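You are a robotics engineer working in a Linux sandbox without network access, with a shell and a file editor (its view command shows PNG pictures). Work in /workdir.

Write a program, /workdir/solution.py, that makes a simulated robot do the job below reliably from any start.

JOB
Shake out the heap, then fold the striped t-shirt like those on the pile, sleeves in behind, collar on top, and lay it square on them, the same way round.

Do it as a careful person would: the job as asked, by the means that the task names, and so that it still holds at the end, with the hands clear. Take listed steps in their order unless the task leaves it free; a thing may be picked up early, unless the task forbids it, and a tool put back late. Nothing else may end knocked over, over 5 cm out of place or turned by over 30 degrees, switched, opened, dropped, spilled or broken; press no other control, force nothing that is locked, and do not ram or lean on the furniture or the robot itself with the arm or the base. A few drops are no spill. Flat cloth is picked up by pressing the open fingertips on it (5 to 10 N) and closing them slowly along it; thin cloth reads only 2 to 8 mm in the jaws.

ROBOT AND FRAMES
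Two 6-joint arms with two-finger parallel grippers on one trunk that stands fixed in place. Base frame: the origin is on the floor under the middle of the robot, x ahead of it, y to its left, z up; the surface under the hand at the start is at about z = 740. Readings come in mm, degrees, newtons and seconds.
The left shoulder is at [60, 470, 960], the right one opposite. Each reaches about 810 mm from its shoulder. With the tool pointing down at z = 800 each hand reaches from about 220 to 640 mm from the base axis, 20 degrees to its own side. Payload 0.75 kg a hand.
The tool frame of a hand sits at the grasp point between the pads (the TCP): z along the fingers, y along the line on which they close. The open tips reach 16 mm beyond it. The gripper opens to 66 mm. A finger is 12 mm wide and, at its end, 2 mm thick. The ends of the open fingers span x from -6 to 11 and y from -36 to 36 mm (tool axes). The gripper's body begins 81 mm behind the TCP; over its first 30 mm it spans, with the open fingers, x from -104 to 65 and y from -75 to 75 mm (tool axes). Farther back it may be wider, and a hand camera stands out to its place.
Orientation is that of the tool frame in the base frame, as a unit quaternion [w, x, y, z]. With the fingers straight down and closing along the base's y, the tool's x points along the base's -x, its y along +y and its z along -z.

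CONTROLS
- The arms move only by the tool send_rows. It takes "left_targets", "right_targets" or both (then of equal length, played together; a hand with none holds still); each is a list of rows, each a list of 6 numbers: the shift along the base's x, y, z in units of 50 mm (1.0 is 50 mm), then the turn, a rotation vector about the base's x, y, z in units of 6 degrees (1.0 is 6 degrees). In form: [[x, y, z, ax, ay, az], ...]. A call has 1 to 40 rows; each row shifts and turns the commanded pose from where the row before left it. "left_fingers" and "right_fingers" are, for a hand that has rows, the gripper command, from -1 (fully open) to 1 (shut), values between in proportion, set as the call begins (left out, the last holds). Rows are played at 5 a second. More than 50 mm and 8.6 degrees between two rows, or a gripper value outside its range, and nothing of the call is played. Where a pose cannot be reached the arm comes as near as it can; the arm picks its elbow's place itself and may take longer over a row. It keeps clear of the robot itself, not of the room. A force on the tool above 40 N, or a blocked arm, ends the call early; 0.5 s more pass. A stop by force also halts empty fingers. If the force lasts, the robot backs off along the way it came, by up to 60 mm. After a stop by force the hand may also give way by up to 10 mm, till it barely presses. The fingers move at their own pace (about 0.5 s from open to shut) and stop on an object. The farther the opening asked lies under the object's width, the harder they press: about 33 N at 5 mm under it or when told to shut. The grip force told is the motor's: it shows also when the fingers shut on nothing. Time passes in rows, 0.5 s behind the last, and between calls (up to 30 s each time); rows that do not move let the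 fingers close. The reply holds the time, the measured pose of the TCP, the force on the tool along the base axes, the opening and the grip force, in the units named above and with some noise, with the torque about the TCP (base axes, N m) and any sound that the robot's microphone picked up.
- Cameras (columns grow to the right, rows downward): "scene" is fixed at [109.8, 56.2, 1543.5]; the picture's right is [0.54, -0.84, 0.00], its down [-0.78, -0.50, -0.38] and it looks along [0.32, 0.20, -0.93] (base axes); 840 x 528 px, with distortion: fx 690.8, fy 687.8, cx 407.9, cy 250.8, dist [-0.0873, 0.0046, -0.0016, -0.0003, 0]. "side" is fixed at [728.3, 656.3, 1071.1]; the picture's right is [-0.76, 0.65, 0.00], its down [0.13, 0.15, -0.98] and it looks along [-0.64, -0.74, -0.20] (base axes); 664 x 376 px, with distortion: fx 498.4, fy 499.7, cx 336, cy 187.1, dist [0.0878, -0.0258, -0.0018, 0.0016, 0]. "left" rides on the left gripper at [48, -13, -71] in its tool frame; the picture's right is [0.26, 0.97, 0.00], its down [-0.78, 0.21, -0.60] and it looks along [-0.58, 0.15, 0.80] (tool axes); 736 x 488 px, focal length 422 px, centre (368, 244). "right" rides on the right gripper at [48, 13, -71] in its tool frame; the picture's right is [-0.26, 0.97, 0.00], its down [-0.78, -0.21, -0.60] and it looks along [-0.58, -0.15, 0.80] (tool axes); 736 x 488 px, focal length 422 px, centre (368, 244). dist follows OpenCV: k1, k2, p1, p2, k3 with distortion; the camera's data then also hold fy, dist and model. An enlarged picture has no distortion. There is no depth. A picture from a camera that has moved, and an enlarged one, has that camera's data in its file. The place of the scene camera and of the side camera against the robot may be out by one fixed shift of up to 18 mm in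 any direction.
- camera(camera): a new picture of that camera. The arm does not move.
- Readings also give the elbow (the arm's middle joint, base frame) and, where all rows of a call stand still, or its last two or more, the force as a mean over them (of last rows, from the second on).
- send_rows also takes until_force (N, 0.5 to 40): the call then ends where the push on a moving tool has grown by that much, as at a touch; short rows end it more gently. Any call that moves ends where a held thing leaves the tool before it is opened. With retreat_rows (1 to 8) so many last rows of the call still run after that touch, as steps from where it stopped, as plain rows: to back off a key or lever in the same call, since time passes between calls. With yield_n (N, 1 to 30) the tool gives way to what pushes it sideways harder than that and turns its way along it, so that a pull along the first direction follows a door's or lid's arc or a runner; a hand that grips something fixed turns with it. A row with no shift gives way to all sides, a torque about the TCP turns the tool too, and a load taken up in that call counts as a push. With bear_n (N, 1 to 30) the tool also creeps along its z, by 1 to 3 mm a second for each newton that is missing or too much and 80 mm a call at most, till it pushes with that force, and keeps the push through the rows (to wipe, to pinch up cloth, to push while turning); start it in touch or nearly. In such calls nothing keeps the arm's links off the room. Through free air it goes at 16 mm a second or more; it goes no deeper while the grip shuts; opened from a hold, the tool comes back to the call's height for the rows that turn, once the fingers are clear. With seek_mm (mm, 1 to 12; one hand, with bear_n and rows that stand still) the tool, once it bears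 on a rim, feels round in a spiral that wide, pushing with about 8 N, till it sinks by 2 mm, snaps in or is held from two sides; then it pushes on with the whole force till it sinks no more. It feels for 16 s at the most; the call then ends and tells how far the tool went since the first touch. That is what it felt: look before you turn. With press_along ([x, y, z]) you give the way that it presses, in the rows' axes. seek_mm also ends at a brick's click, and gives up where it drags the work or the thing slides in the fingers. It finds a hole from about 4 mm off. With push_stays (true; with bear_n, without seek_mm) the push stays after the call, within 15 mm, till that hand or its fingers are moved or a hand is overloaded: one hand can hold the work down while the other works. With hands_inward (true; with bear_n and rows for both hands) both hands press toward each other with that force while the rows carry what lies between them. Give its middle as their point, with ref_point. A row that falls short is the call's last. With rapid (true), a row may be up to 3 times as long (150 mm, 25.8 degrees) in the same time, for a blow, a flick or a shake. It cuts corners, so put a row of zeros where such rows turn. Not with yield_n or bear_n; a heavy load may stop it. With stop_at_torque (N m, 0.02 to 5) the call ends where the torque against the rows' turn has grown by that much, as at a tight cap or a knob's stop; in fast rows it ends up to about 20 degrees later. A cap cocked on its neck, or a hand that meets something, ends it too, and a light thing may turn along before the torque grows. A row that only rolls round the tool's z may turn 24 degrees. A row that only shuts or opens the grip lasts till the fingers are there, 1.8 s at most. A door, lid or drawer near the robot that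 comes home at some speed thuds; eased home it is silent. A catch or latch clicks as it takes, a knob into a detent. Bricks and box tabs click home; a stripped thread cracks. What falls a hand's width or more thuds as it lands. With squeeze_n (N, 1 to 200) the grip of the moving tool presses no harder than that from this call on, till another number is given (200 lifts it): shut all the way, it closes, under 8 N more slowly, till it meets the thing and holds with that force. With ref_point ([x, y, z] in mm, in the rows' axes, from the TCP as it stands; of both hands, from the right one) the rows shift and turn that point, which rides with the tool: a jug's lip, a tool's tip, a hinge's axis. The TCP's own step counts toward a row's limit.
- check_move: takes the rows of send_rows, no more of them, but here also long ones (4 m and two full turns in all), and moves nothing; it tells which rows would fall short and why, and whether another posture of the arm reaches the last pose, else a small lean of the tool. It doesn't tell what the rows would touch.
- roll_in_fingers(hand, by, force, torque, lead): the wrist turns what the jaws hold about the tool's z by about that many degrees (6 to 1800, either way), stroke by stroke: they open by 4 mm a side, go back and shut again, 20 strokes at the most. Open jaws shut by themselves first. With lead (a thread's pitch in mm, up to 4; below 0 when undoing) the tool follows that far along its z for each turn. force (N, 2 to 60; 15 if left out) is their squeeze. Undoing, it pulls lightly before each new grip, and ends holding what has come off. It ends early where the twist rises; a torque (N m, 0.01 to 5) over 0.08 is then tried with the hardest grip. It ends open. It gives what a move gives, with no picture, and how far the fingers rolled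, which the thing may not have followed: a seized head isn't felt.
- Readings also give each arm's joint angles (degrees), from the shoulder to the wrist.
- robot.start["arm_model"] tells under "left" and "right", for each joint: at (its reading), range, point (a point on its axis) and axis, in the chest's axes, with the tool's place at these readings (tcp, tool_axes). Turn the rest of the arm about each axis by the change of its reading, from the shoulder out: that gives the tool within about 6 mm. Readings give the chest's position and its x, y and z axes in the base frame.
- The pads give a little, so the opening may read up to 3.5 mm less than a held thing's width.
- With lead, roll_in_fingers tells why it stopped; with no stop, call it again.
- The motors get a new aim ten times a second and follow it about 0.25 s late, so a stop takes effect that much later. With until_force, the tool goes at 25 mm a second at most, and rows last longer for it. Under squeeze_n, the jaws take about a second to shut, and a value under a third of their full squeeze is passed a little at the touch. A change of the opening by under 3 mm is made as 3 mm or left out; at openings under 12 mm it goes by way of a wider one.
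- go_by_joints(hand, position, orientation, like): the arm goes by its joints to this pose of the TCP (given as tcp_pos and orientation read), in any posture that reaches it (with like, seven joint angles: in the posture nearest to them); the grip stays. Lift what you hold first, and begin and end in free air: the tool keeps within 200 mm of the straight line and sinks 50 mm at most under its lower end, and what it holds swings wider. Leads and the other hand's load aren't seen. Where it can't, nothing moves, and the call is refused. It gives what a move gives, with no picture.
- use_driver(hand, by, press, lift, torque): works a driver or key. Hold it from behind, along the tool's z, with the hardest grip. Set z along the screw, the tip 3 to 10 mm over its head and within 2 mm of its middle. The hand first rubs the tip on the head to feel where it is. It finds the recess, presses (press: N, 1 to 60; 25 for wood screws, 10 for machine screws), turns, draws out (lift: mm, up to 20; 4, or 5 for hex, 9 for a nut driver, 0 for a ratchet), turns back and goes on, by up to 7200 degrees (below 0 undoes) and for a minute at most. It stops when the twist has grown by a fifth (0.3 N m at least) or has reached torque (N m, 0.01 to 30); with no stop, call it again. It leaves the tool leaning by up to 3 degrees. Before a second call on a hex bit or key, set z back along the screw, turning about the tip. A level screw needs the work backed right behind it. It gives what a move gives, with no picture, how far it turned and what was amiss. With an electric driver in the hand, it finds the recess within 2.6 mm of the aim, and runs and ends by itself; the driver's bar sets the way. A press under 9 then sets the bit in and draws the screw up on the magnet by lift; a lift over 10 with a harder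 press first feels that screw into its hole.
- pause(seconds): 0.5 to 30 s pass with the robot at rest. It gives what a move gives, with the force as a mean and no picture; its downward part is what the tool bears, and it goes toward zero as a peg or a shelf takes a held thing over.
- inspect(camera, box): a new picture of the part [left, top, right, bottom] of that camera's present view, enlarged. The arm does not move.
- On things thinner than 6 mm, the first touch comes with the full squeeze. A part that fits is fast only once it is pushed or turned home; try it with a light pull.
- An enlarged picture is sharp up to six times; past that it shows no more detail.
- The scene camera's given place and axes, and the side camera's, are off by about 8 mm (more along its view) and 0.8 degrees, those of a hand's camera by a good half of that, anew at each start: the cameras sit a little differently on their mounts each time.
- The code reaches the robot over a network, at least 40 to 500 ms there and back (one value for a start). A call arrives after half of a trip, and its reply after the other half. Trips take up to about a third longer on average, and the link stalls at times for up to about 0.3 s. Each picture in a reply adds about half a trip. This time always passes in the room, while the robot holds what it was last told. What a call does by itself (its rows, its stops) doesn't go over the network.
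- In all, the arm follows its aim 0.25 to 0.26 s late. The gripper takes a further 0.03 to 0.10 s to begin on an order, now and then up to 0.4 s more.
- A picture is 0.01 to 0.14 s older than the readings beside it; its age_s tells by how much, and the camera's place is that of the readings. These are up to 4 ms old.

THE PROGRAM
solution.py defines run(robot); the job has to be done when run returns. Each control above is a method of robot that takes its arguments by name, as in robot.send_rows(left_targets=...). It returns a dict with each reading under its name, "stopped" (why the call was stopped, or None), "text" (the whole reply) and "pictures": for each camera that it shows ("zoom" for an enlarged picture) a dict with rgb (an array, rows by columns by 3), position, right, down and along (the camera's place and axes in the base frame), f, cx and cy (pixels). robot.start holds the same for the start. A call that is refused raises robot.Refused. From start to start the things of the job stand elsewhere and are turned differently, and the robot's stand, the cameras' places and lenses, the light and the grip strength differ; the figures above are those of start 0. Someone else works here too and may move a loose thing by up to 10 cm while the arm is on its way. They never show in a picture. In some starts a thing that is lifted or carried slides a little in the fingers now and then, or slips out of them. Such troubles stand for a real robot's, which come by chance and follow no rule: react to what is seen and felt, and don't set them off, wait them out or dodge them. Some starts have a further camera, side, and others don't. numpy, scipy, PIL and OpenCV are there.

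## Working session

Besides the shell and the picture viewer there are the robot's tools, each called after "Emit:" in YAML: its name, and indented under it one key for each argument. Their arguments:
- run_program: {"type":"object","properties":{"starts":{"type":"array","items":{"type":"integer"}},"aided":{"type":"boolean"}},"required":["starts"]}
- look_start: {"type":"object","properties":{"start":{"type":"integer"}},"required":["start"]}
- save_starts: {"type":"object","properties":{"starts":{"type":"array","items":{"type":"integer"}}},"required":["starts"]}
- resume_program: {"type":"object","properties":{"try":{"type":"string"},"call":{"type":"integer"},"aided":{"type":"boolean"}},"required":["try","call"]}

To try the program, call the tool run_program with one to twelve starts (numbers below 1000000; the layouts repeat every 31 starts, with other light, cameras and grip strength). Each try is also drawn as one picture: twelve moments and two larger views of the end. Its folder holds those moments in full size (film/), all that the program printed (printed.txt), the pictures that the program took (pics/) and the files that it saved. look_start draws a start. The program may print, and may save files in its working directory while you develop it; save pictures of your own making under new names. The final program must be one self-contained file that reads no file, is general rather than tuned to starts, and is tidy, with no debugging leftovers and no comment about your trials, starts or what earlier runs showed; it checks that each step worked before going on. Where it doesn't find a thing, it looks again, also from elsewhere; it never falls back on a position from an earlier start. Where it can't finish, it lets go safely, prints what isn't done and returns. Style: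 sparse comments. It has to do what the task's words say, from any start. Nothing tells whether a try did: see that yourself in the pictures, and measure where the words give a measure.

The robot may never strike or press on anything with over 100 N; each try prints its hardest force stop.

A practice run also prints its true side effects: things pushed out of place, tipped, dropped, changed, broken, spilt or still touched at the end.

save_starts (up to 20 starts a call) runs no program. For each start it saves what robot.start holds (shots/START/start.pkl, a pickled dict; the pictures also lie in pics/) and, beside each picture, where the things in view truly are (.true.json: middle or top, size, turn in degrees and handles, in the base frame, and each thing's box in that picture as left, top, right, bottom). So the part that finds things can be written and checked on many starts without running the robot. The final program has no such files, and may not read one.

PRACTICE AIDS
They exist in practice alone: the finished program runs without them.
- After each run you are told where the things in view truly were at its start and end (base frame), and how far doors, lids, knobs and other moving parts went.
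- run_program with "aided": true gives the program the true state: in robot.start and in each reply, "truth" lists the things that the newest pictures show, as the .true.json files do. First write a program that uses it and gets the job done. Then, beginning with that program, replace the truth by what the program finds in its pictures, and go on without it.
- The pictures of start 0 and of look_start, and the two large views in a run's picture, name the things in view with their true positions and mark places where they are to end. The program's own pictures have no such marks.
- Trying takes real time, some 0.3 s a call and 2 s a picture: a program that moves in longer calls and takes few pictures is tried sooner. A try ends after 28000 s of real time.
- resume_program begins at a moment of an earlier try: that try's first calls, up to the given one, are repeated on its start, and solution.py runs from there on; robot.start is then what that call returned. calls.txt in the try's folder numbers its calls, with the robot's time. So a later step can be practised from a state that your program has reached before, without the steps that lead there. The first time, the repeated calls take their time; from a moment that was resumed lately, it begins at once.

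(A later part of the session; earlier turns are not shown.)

```bash
cd /workdir; cat dev/e13.py; for s in 120 124 135 138 139 150; do echo == $s; grep -v "^    hem" runs/025_start$s/log.txt | sed 's/ r:\[.*//; s/t=.*l:/l:/' | cut -c1-110 | grep -v "^    \[" | head -24; done
```

```text
def slide(job, name, x, y0, y1, z=-3, lean=0, step=15, dither=0, **extra):
    a = job.arms; d = np.sign(y1 - y0); rot = tool(90 * d, lean)
    at = lambda y, up: {'left': (np.array([x, y, TABLE + up]), rot)}
    a.move({'left': (at(y0, 120)['left'][0], tool())}, opening=JAW)
    a.path([at(y0, 100), at(y0, 20), dict(at(y0, z), step=10)])
    z0 = a.pose('left')[0][2]; f0 = a.last['left_ft_force'][2]; out = []
    n = int(abs(y1 - y0) / 2 / step)
    for part in range(2):
        rows = [[0, d * step / 50, (dither * (1 if k % 2 == 0 else -1) if k < n // 2 * 2 else 0) / 50, 0, 0, 0] for k in range(n)]
        r = a.last = job.robot.send_rows(left_targets=rows, **extra)
        tip = a.pose('left')[0]; want = y0 + d * step * n * (part + 1)
        out.append('z%.0f lag%.0f F%.0f/%.0f' % (tip[2] - TABLE, (want - tip[1]) * d, r['left_ft_force'][1] * -d, r['left_ft_force'][2]))
        if r['stopped']: out.append('STOP ' + r['stopped'][:75]); break
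    log('%-8s x%d %+d z0 %.0f f%.0f |' % (name, x, d, z0 - TABLE, f0), ' | '.join(out))
    if extra and x == 360 and d > 0: a.say('  text')
    a.aim['left'] = a.pose('left')
    a.move(a.shifted(['left'], UP * 70)); a.settle('left', np.array([x, y1, TABLE + 110]), rot)


def run(robot):
    job = Job(robot)
    try:
        job.find_pile(); P = job.pile
        job.attempt(job.move_pile, Frame((P.origin[0], 700), P.angle / 2), (30, 25))
    except Trouble: pass
    log('pile', job.pile)
    if job.pile.origin[1] < 660: return
    for name, how in (('base0', {}), ('base8', dict(lean=8)), ('back4', dict(lean=-4)), ('z0l8', dict(z=0, lean=8)), ('bear8', dict(z=0, lean=8, bear_n=1)),
                      ('bear0', dict(z=0, bear_n=1)), ('dith8', dict(lean=8, dither=7)), ('until8', dict(lean=8, until_force=22))):
        for x, y0, y1 in ((360, 380, 500), (360, 500, 380), (295, 380, 500)):
            try: slide(job, name, x, y0, y1, **how)
            except Trouble as t: log(name, 'TROUBLE', t); job.let_go()
== 120
  pile None (400,451 @22.7) ([395.0, 439.0, 801.0], 25.0)
  push (400,451 @22.7) travel 38 turn -11 drift 0 offset -70 -> (389,487 @11.4)
pushed l:[341. 366. 739.] e[ 1. -4.  2.] F[12. -8. -4.] w65.9
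  pile None (376,515 @14.8) ([371.0, 503.0, 801.0], 17.0)
  push (376,515 @14.8) travel 175 turn -3 drift 58 offset -42 -> (393,698 @11.4)
pushed l:[370. 585. 742.] e[-3. -2.  5.] F[-11.  -6.   6.] w65.9
  pile None None ([366.0, 710.0, 801.0], 19.0)
  pile [ 380.  520. 1150.] (373,724 @10.4) ([366.0, 710.0, 801.0], 19.0)
  pile [ 373.  724. 1071.] (349,717 @14.0) ([366.0, 710.0, 801.0], 19.0)
  push (349,717 @14.0) travel 54 turn -1 drift 18 offset -43 -> (354,774 @12.7)
pushed l:[331. 661. 740.] e[-4. -2.  3.] F[ -8. -10.   6.] w65.9
  pile None None ([360.0, 796.0, 801.0], 18.0)
  pile [ 380.  520. 1150.] None ([360.0, 796.0, 801.0], 18.0)
  pile [ 380.  340. 1150.] None None
  pile [ 380.  680. 1150.] (352,812 @10.4) ([360.0, 796.0, 801.0], 18.0)
  pile [ 352.  812. 1071.] (343,804 @12.9) ([360.0, 796.0, 801.0], 18.0)
  push (343,804 @12.9) travel -114 turn -2 drift 34 offset -31 -> (400,700 @11.4)
pushed l:[339. 813. 741.] e[-10.  17.   4.] F[ 5. 21.  1.] w65.8
  pile None None ([406.0, 710.0, 801.0], 19.0)
  pile [ 380.  520. 1150.] (413,719 @9.5) ([406.0, 710.0, 801.0], 19.0)
  pile [ 413.  719. 1071.] (391,716 @13.3) ([406.0, 710.0, 801.0], 19.0)
pile (391,716 @13.3)
base0    x360 +1 z0 1 f5 | z-0 lag5 F5/-4 | z-0 lag-1 F0/-0
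base0    x360 -1 z0 -0 f18 | z-0 lag45 F-4/2 | STOP stopped in row 4 (left hand): the force on the tool passed
== 124
  pile None (397,527 @4.4) ([388.0, 506.0, 801.0], 6.0)
  push (397,527 @4.4) travel 173 turn -2 drift 10 offset -10 -> (397,700 @2.2)
pushed l:[388. 592. 743.] e[-4. -4.  6.] F[-11.  -6.   5.] w65.9
  pile None (398,731 @-0.2) ([391.0, 711.0, 801.0], 0.0)
  push (398,731 @-0.2) travel -31 turn 2 drift -2 offset -12 -> (397,700 @2.2)
pushed l:[378. 811. 742.] e[-4.  7.  5.] F[10. 18.  5.] w65.9
  pile None (393,718 @-5.1) ([388.0, 696.0, 801.0], -3.0)
pile (393,718 @-5.1)
base0    x360 +1 z0 5 f6 | z1 lag8 F10/3 | z1 lag2 F0/-4
base0    x360 -1 z0 1 f27 | z1 lag56 F-2/5 | STOP stopped in row 3 (left hand): the force on the tool passed i
base0    x295 +1 z0 1 f37 | z1 lag61 F-0/3 | STOP stopped in row 2 (left hand): the force on the tool passed i
base8    x360 +1 z0 2 f28 | z3 lag53 F-2/9 | STOP stopped in row 4 (left hand): the force on the tool passed i
base8    x360 -1 z0 3 f23 | z3 lag56 F-2/1 | STOP stopped in row 4 (left hand): the force on the tool passed i
base8    x295 +1 z0 2 f32 | z2 lag57 F20/27 | STOP stopped in row 3 (left hand): the force on the tool passed 
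back4    x360 +1 z0 1 f29 | z1 lag40 F-2/1 | STOP stopped in row 4 (left hand): the force on the tool passed i
back4    x360 -1 z0 1 f26 | z1 lag55 F-1/3 | STOP stopped in row 4 (left hand): the force on the tool passed i
!! l:[296. 380. 741.] e[ 1. -0.  4.] F[ 2. -1.  3.] w65.9
back4 TROUBLE a move was cut short (stopped in row 17 (left hand): the force on the tool passed its limit at 4
z0l8     x360 +1 z0 2 f15 | z2 lag42 F-3/0 | STOP stopped in row 4 (left hand): the force on the tool passed i
z0l8     x360 -1 z0 2 f14 | z3 lag50 F-3/2 | STOP stopped in row 4 (left hand): the force on the tool passed i
z0l8     x295 +1 z0 2 f16 | z3 lag55 F-8/4 | STOP stopped in row 3 (left hand): the force on the tool passed i
bear8    x360 +1 z0 2 f22 | z3 lag3 F7/-3 | z3 lag2 F2/-6
  text l:[355. 498. 743.] e[ -5. 118.   3.] F[11. -2. -6.] w65.9
bear8    x360 -1 z0 2 f18 | z2 lag4 F2/-6 | z3 lag5 F1/0
== 135
  pile None (334,588 @-8.0) ([324.0, 598.0, 801.0], -4.0)
  push (334,588 @-8.0) travel 111 turn 4 drift -12 offset 20 -> (334,700 @-4.0)
!! l:[346. 545. 741.] e[ -1. -49.   4.] F[5. 7. 4.] w65.6
TROUBLE move_pile a move was cut short (stopped in row 11 (left hand): the force on the tool passed its limit 
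  push (335,661 @-5.4) travel 38 turn 1 drift -4 offset 20 -> (334,700 @-4.0)
!! l:[344. 519. 741.] e[ -3. -75.   4.] F[ -9. -13.  19.] w65.3
TROUBLE move_pile a move was cut short (stopped in row 3 (left hand): the force on the tool passed its limit a
  push (335,661 @-5.4) travel 38 turn 1 drift -4 offset 20 -> (334,700 @-4.0)
!! l:[344. 519. 742.] e[ -3. -75.   5.] F[5. 2. 6.] w65.3
TROUBLE move_pile a move was cut short (stopped in row 4 (left hand): the force on the tool passed its limit a
pile (335,661 @-5.4)
base0    x360 +1 z0 1 f21 | z1 lag15 F18/15 | z1 lag51 F-4/5 | STOP stopped in row 4 (left hand): the force on
base0    x360 -1 z0 1 f24 | z1 lag53 F-2/3 | STOP stopped in row 4 (left hand): the force on the tool passed i
base0    x295 +1 z0 1 f31 | z1 lag55 F-4/3 | STOP stopped in row 3 (left hand): the force on the tool passed i
base8    x360 +1 z0 1 f22 | z2 lag37 F-8/5 | STOP stopped in row 4 (left hand): the force on the tool passed i
base8    x360 -1 z0 1 f25 | z2 lag51 F-4/2 | STOP stopped in row 4 (left hand): the force on the tool passed i
base8    x295 +1 z0 1 f28 | z1 lag53 F-6/3 | STOP stopped in row 3 (left hand): the force on the tool passed i
back4    x360 +1 z0 1 f23 | z1 lag14 F19/17 | z1 lag40 F-5/8 | STOP stopped in row 4 (left hand): the force on
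back4    x360 -1 z0 1 f23 | z1 lag47 F-2/4 | STOP stopped in row 4 (left hand): the force on the tool passed i
back4    x295 +1 z0 1 f30 | z1 lag56 F-3/4 | STOP stopped in row 3 (left hand): the force on the tool passed i
z0l8     x360 +1 z0 2 f13 | z2 lag12 F19/15 | z2 lag49 F-5/5 | STOP stopped in row 4 (left hand): the force on
z0l8     x360 -1 z0 2 f13 | z2 lag12 F14/15 | z2 lag53 F-1/1 | STOP stopped in row 3 (left hand): the force on
z0l8     x295 +1 z0 2 f9 | z2 lag32 F-6/-4 | STOP stopped in row 4 (left hand): the force on the tool passed i
bear8    x360 +1 z0 2 f11 | z3 lag8 F11/1 | z3 lag4 F1/-6
== 138
  pile None (335,570 @-10.5) ([328.0, 558.0, 801.0], -7.0)
  push (335,570 @-10.5) travel 129 turn 5 drift -18 offset 25 -> (335,700 @-5.3)
pushed l:[348. 592. 741.] e[-3. -2.  4.] F[-10.  -6.   7.] w66.0
  pile None (349,718 @-9.9) ([339.0, 709.0, 801.0], -6.0)
pile (349,718 @-9.9)
base0    x360 +1 z0 1 f6 | z1 lag8 F9/1 | z1 lag1 F1/5
base0    x360 -1 z0 0 f18 | z0 lag45 F-4/1 | STOP stopped in row 4 (left hand): the force on the tool passed i
base0    x295 +1 z0 0 f26 | z0 lag52 F-7/6 | STOP stopped in row 3 (left hand): the force on the tool passed i
base8    x360 +1 z0 1 f20 | z1 lag19 F-2/3 | STOP stopped in row 4 (left hand): the force on the tool passed i
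base8    x360 -1 z0 2 f20 | z2 lag54 F-4/0 | STOP stopped in row 4 (left hand): the force on the tool passed i
base8    x295 +1 z0 1 f22 | z1 lag54 F-3/4 | STOP stopped in row 4 (left hand): the force on the tool passed i
back4    x360 +1 z0 1 f23 | z1 lag25 F-8/4 | STOP stopped in row 4 (left hand): the force on the tool passed i
back4    x360 -1 z0 0 f19 | z0 lag42 F-3/4 | STOP stopped in row 4 (left hand): the force on the tool passed i
back4    x295 +1 z0 1 f28 | z1 lag55 F-2/4 | STOP stopped in row 3 (left hand): the force on the tool passed i
z0l8     x360 +1 z0 1 f12 | z1 lag13 F12/5 | z1 lag33 F-5/-3 | STOP stopped in row 4 (left hand): the force on
z0l8     x360 -1 z0 2 f13 | z2 lag11 F14/13 | z2 lag27 F-1/1 | STOP stopped in row 4 (left hand): the force on
z0l8     x295 +1 z0 1 f13 | z1 lag35 F-9/4 | STOP stopped in row 4 (left hand): the force on the tool passed i
bear8    x360 +1 z0 1 f6 | z2 lag6 F5/-7 | z3 lag3 F1/-6
  text l:[356. 497. 743.] e[ -4. 117.   3.] F[10. -1. -6.] w66.0
bear8    x360 -1 z0 1 f20 | z3 lag6 F6/-2 | z4 lag5 F1/1
bear8    x295 +1 z0 1 f7 | z2 lag5 F13/1 | z2 lag3 F3/-8
bear0    x360 +1 z0 1 f11 | z1 lag8 F13/6 | z1 lag3 F1/-2
  text l:[359. 497. 741.] e[ -1. 117.   1.] F[ 3. -1. -2.] w66.0
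bear0    x360 -1 z0 1 f12 | z1 lag1 F2/5 | z1 lag5 F7/5
== 139
  pile None (398,581 @-19.7) ([388.0, 566.0, 801.0], -17.0)
  push (398,581 @-19.7) travel 32 turn 10 drift 0 offset 70 -> (406,612 @-9.8)
pushed l:[450. 487. 740.] e[ -7. -10.   3.] F[-16.  -9.  16.] w66.0
  pile None (410,627 @-8.4) ([398.0, 612.0, 801.0], -5.0)
  push (410,627 @-8.4) travel 70 turn -1 drift -23 offset 33 -> (398,700 @-9.8)
pushed l:[411. 579. 741.] e[ -2. -13.   4.] F[-12. -18.  18.] w66.0
  pile None None ([389.0, 702.0, 801.0], -3.0)
  pile [ 380.  520. 1150.] (386,711 @-8.6) ([389.0, 702.0, 801.0], -3.0)
  pile [ 386.  711. 1071.] (377,700 @-4.3) ([389.0, 702.0, 801.0], -3.0)
pile (377,700 @-4.3)
base0    x360 +1 z0 0 f11 | z0 lag11 F16/18 | z1 lag11 F10/1
base0    x360 -1 z0 0 f23 | z0 lag50 F-5/3 | STOP stopped in row 3 (left hand): the force on the tool passed i
base0    x295 +1 z0 -0 f24 | z0 lag52 F-4/1 | STOP stopped in row 3 (left hand): the force on the tool passed 
base8    x360 +1 z0 1 f28 | z2 lag49 F-9/3 | STOP stopped in row 4 (left hand): the force on the tool passed i
base8    x360 -1 z0 1 f24 | z2 lag57 F-1/5 | STOP stopped in row 3 (left hand): the force on the tool passed i
base8    x295 +1 z0 1 f31 | z2 lag53 F-4/1 | STOP stopped in row 3 (left hand): the force on the tool passed i
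back4    x360 +1 z0 -0 f22 | z-0 lag14 F13/2 | z-0 lag17 F-6/8 | STOP stopped in row 4 (left hand): the force 
back4    x360 -1 z0 0 f25 | z1 lag51 F-3/3 | STOP stopped in row 4 (left hand): the force on the tool passed i
back4    x295 +1 z0 -0 f28 | z-0 lag49 F-8/2 | STOP stopped in row 4 (left hand): the force on the tool passed
z0l8     x360 +1 z0 1 f18 | z2 lag15 F22/17 | z2 lag43 F-4/3 | STOP stopped in row 4 (left hand): the force on
z0l8     x360 -1 z0 1 f11 | z2 lag45 F-4/-1 | STOP stopped in row 4 (left hand): the force on the tool passed 
z0l8     x295 +1 z0 2 f17 | z2 lag39 F-2/1 | STOP stopped in row 4 (left hand): the force on the tool passed i
bear8    x360 +1 z0 2 f16 | z1 lag4 F7/-4 | z1 lag4 F2/-6
  text l:[356. 496. 741.] e[ -4. 116.   1.] F[11. -2. -6.] w66.0
== 150
  pile None (350,555 @14.1) ([361.0, 568.0, 801.0], 16.0)
  push (350,555 @14.1) travel 142 turn -7 drift 26 offset -33 -> (350,700 @7.0)
pushed l:[330. 585. 741.] e[-1. -7.  4.] F[ -7. -11.  10.] w65.9
  pile None (341,696 @6.6) ([354.0, 709.0, 801.0], 9.0)
pile (341,696 @6.6)
base0    x360 +1 z0 1 f9 | z0 lag10 F14/13 | z1 lag3 F1/5
base0    x360 -1 z0 1 f26 | z1 lag28 F0/5 | STOP stopped in row 4 (left hand): the force on the tool passed it
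base0    x295 +1 z0 1 f24 | z0 lag48 F-7/3 | STOP stopped in row 4 (left hand): the force on the tool passed i
base8    x360 +1 z0 2 f26 | z1 lag38 F1/16 | STOP stopped in row 4 (left hand): the force on the tool passed i
base8    x360 -1 z0 1 f23 | z1 lag50 F-1/1 | STOP stopped in row 4 (left hand): the force on the tool passed i
base8    x295 +1 z0 1 f29 | z2 lag54 F-2/3 | STOP stopped in row 4 (left hand): the force on the tool passed i
back4    x360 +1 z0 0 f20 | z0 lag13 F18/14 | z0 lag47 F-3/3 | STOP stopped in row 4 (left hand): the force on
back4    x360 -1 z0 1 f21 | z1 lag46 F-3/3 | STOP stopped in row 4 (left hand): the force on the tool passed i
back4    x295 +1 z0 1 f25 | z0 lag53 F-2/3 | STOP stopped in row 3 (left hand): the force on the tool passed i
z0l8     x360 +1 z0 2 f16 | z1 lag13 F16/14 | z2 lag52 F-6/1 | STOP stopped in row 3 (left hand): the force on
z0l8     x360 -1 z0 1 f14 | z2 lag46 F-2/1 | STOP stopped in row 4 (left hand): the force on the tool passed i
z0l8     x295 +1 z0 2 f20 | z2 lag42 F-2/-1 | STOP stopped in row 4 (left hand): the force on the tool passed 
bear8    x360 +1 z0 2 f11 | z3 lag6 F10/-0 | z3 lag4 F2/-2
  text l:[357. 496. 743.] e[ -3. 116.   3.] F[ 7. -2. -2.] w66.0
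bear8    x360 -1 z0 1 f13 | z2 lag7 F7/-1 | z3 lag5 F3/1
bear8    x295 +1 z0 2 f21 | z3 lag5 F6/-6 | z4 lag4 F0/-7
bear0    x360 +1 z0 1 f8 | z1 lag7 F8/-1 | z1 lag1 F1/1
  text l:[357. 499. 741.] e[ -3. 119.   1.] F[-2. -1.  1.] w66.0
bear0    x360 -1 z0 1 f9 | z1 lag6 F7/4 | z1 lag7 F10/9
```

```bash
cd /workdir; grep -v "^    hem" runs/026_start34/log.txt | head -16 | cut -c1-330; echo; grep -v "^    hem" runs/026_start33/log.txt | sed -n '/^strip/,$p' | grep "pile\|push \|back" | cut -c1-200; for f in runs/02[46]_*/log.txt; do grep "^over\|^placed" $f | head -2 | sed 's/t=.*l:/l:/; s/F\[[^]]*\]//g' | tr '\n' ' '; echo; done | grep over
```

```text
  pile None None ([420.0, 318.0, 801.0], -19.0)
  pile [ 380.  520. 1150.] None ([420.0, 318.0, 801.0], -19.0)
  pile [ 380.  340. 1150.] (402,319 @-16.1) ([420.0, 318.0, 801.0], -19.0)
  pile [ 402.  319. 1091.] (404,322 @-15.7) ([420.0, 318.0, 801.0], -19.0)
  push (404,322 @-15.7) travel 63 turn 16 drift -9 offset 73 -> (404,385 @-0.0)
pushed t=21.8 real=34 l:[470. 264. 743.] e[ -7. -12.  -3.] F[  9. -16.   2.] w65.9 r:[ 329. -560. 1084.] e[-1. -0.  4.] F[-3.  2. -2.] w65.9
  pile None None ([424.0, 374.0, 801.0], -6.0)
  pile [ 380.  520. 1150.] (416,358 @-1.7) ([424.0, 374.0, 801.0], -6.0)
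  pile [ 416.  358. 1091.] (405,363 @0.1) ([424.0, 374.0, 801.0], -6.0)
heap t=37.6 real=60 l:[ 332.  559. 1072.] e[ 2. -1. -8.] F[11.  3.  6.] w65.9 r:[ 329. -560. 1084.] e[-1. -0.  4.] F[-1.  0.  0.] w65.9
  ends {'left': array([374., -52., 740.]), 'right': array([ 496., -268.,  740.])} (np.float64(-448.0), np.float64(282.0)) 29056
  peek left [374. -52. 740.] [ 2. 14.  0.]
  peek right [ 496. -268.  740.] [-7. 22.  0.]
  grips {'left': (array([390., -60., 740.]), (-56.15893841490475, 20)), 'right': (array([ 479., -222.,  740.]), (113.50356189392555, 20))}
!! t=44.5 real=81 l:[386. -56. 744.] e[-4.  4. 11.] F[ 1. -1.  0.] w40.0 r:[ 477. -226.  748.] e[-2. -4. 15.] F[ 5.  2. -4.] w40.0
    ['stopped in row 6 (left hand): the force on the tool passed its limit at 40 N (the readings are from after the stop); the commanded pose is now the measured one']

  pile None (316,460 @4.6) ([311.0, 448.0, 801.0], 6.0)
  push (316,460 @4.6) travel -235 turn -4 drift 10 offset -1 -> (338,226 @1.0)
  pile None (329,239 @-3.8) ([325.0, 231.0, 801.0], -2.0)
  push (329,239 @-3.8) travel 193 turn 0 drift -26 offset 15 -> (317,433 @-3.8)
  push (317,433 @-3.8) travel 28 turn 8 drift -0 offset 70 -> (316,460 @4.6)
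  pile None (262,452 @4.6) ([313.0, 451.0, 801.0], 3.0)
  back (316,460 @4.6) reckoned (316,460 @4.6) seen (262,452 @4.6)
  push (316,460 @4.6) travel 84 turn 0 drift 28 offset -37 -> (337,546 @4.6)
  push (337,546 @4.6) travel -80 turn 0 drift 27 offset -37 -> (370,468 @4.6)
  pile None None ([353.0, 467.0, 801.0], 2.0)
  pile None None ([353.0, 467.0, 801.0], 2.0)
  pile [ 380.  520. 1150.] (321,467 @4.6) ([353.0, 467.0, 801.0], 2.0)
  pile [ 321.  467. 1091.] (323,472 @4.6) ([353.0, 467.0, 801.0], 2.0)
  back (316,460 @4.6) reckoned (323,472 @4.6) seen (323,472 @4.6)
over l:[ 461.  281. 1058.] e[ 8. -3. -8.]  w7.7 r:[ 453.  188. 1072.] e[ 1. -0.  6.]  w6.1 placed l:[249. 296. 836.] e[1. 1. 3.]  w7.7 r:[245. 179. 834.] e[-2. -2.  1.]  w4.8 
over l:[ 443.  265. 1060.] e[ 6.  1. -6.]  w6.8 r:[ 439.  165. 1063.] e[ 0. -3. -3.]  w6.8 placed l:[233. 269. 838.] e[3. 1. 5.]  w6.8 r:[237. 149. 825.] e[ 4. -5. -8.]  w7.0 
over l:[ 459.  262. 1053.] e[  2.   1. -13.]  w6.6 r:[ 449.  162. 1062.] e[ 0. -3. -4.]  w6.3 placed l:[252. 289. 834.] e[-0.  1.  1.]  w6.6 r:[242. 170. 835.] e[-0. -4.  2.]  w6.3 
over l:[ 462.  280. 1061.] e[ 3. -2. -5.]  w4.8 r:[ 459.  188. 1058.] e[-2.  2. -8.]  w4.8 placed l:[252. 287. 841.] e[-1. -0.  8.]  w4.6 r:[255. 173. 827.] e[-1. -1. -6.]  w4.6 
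over l:[ 483.  292. 1057.] e[ 4. -4. -9.]  w6.0 r:[ 480.  201. 1055.] e[ -2.   1. -11.]  w6.5 placed l:[272. 300. 837.] e[-1.  1.  4.]  w5.7 r:[275. 183. 829.] e[-1. -2. -4.]  w6.5 
over l:[ 456.  275. 1057.] e[ 5.  1. -9.]  w3.6 r:[ 457.  178. 1069.] e[ 1. -0.  3.]  w6.2 placed l:[246. 275. 833.] e[ 1.  2. -0.]  w3.6 r:[253. 154. 823.] e[  3.  -5. -10.]  w6.0 
over l:[ 471.  262. 1055.] e[  2.  -4. -11.]  w5.4 r:[ 476.  170. 1068.] e[-0. -1.  2.]  w7.5 placed l:[261. 257. 833.] e[-2. -2. -0.]  w5.4 r:[273. 140. 818.] e[  1.  -5. -15.]  w7.5 
over l:[ 488.  249. 1054.] e[  3.  -3. -12.]  w7.4 r:[ 483.  156. 1069.] e[-0. -0.  3.]  w3.7 placed l:[275. 266. 834.] e[-4.  2.  1.]  w7.4 r:[278. 147. 826.] e[-0. -3. -7.]  w3.7 
over l:[ 490.  237. 1060.] e[ 2. -3. -6.]  w6.1 r:[ 469.  142. 1058.] e[-0. -4. -8.]  w7.0 
over l:[ 442.  263. 1049.] e[  5.   1. -17.]  w4.4 r:[ 438.  165. 1066.] e[ 3. -1.  0.]  w7.0 placed l:[231. 277. 827.] e[-1.  1. -6.]  w4.4 r:[230. 158. 838.] e[ 1. -4.  5.]  w7.0 
over l:[ 449.  269. 1051.] e[  4.  -2. -15.]  w7.8 r:[ 436.  172. 1062.] e[-2. -4. -4.]  w6.5 placed l:[240. 294. 830.] e[-0. -1. -3.]  w7.8 r:[230. 177. 831.] e[-2. -5. -2.]  w6.5 
over l:[ 442.  259. 1050.] e[  4.  -4. -16.]  w6.1 r:[ 446.  165. 1068.] e[ 0. -2.  2.]  w6.5 placed l:[232. 258. 827.] e[-0.  2. -6.]  w6.1 r:[245. 138. 824.] e[ 5. -4. -9.]  w6.5 
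over l:[ 458.  269. 1050.] e[  4.  -0. -16.]  w4.0 r:[ 443.  172. 1072.] e[ 2. -2.  6.]  w4.8 placed l:[250. 308. 829.] e[-1.  2. -4.]  w4.0 r:[240. 188. 839.] e[ 4. -5.  6.]  w4.8 
over l:[ 463.  258. 1050.] e[  3.  -3. -16.]  w6.1 r:[ 462.  166. 1064.] e[ 1.  1. -2.]  w4.4 placed l:[253. 269. 828.] e[-1.  0. -5.]  w6.1 r:[257. 152. 830.] e[ 2. -3. -3.]  w4.4 
over l:[ 466.  273. 1048.] e[  3.  -0. -18.]  w4.0 r:[ 464.  177. 1071.] e[1. 0. 5.]  w3.9 placed l:[254. 284. 827.] e[-2.  3. -6.]  w4.0 r:[258. 164. 826.] e[ 2. -4. -7.]  w3.9 
over l:[ 463.  250. 1050.] e[  5.  -3. -16.]  w5.8 r:[ 451.  160. 1065.] e[ 1.  3. -1.]  w7.1 placed l:[255. 279. 830.] e[ 0. -0. -3.]  w5.8 r:[244. 164. 840.] e[-0. -2.  7.]  w7.1 
over l:[ 453.  268. 1050.] e[  4.  -1. -16.]  w7.0 r:[ 454.  172. 1062.] e[ 2. -1. -4.]  w5.5 placed l:[242. 273. 828.] e[-0.  1. -5.]  w7.0 r:[251. 154. 821.] e[  6.  -4. -12.]  w5.2 
over l:[ 451.  277. 1049.] e[  4.  -2. -17.]  w7.0 r:[ 440.  183. 1059.] e[-0. -0. -7.]  w6.6 placed l:[240. 301. 830.] e[-2. -0. -3.]  w7.0 r:[234. 185. 832.] e[-1. -3. -1.]  w6.6 
```

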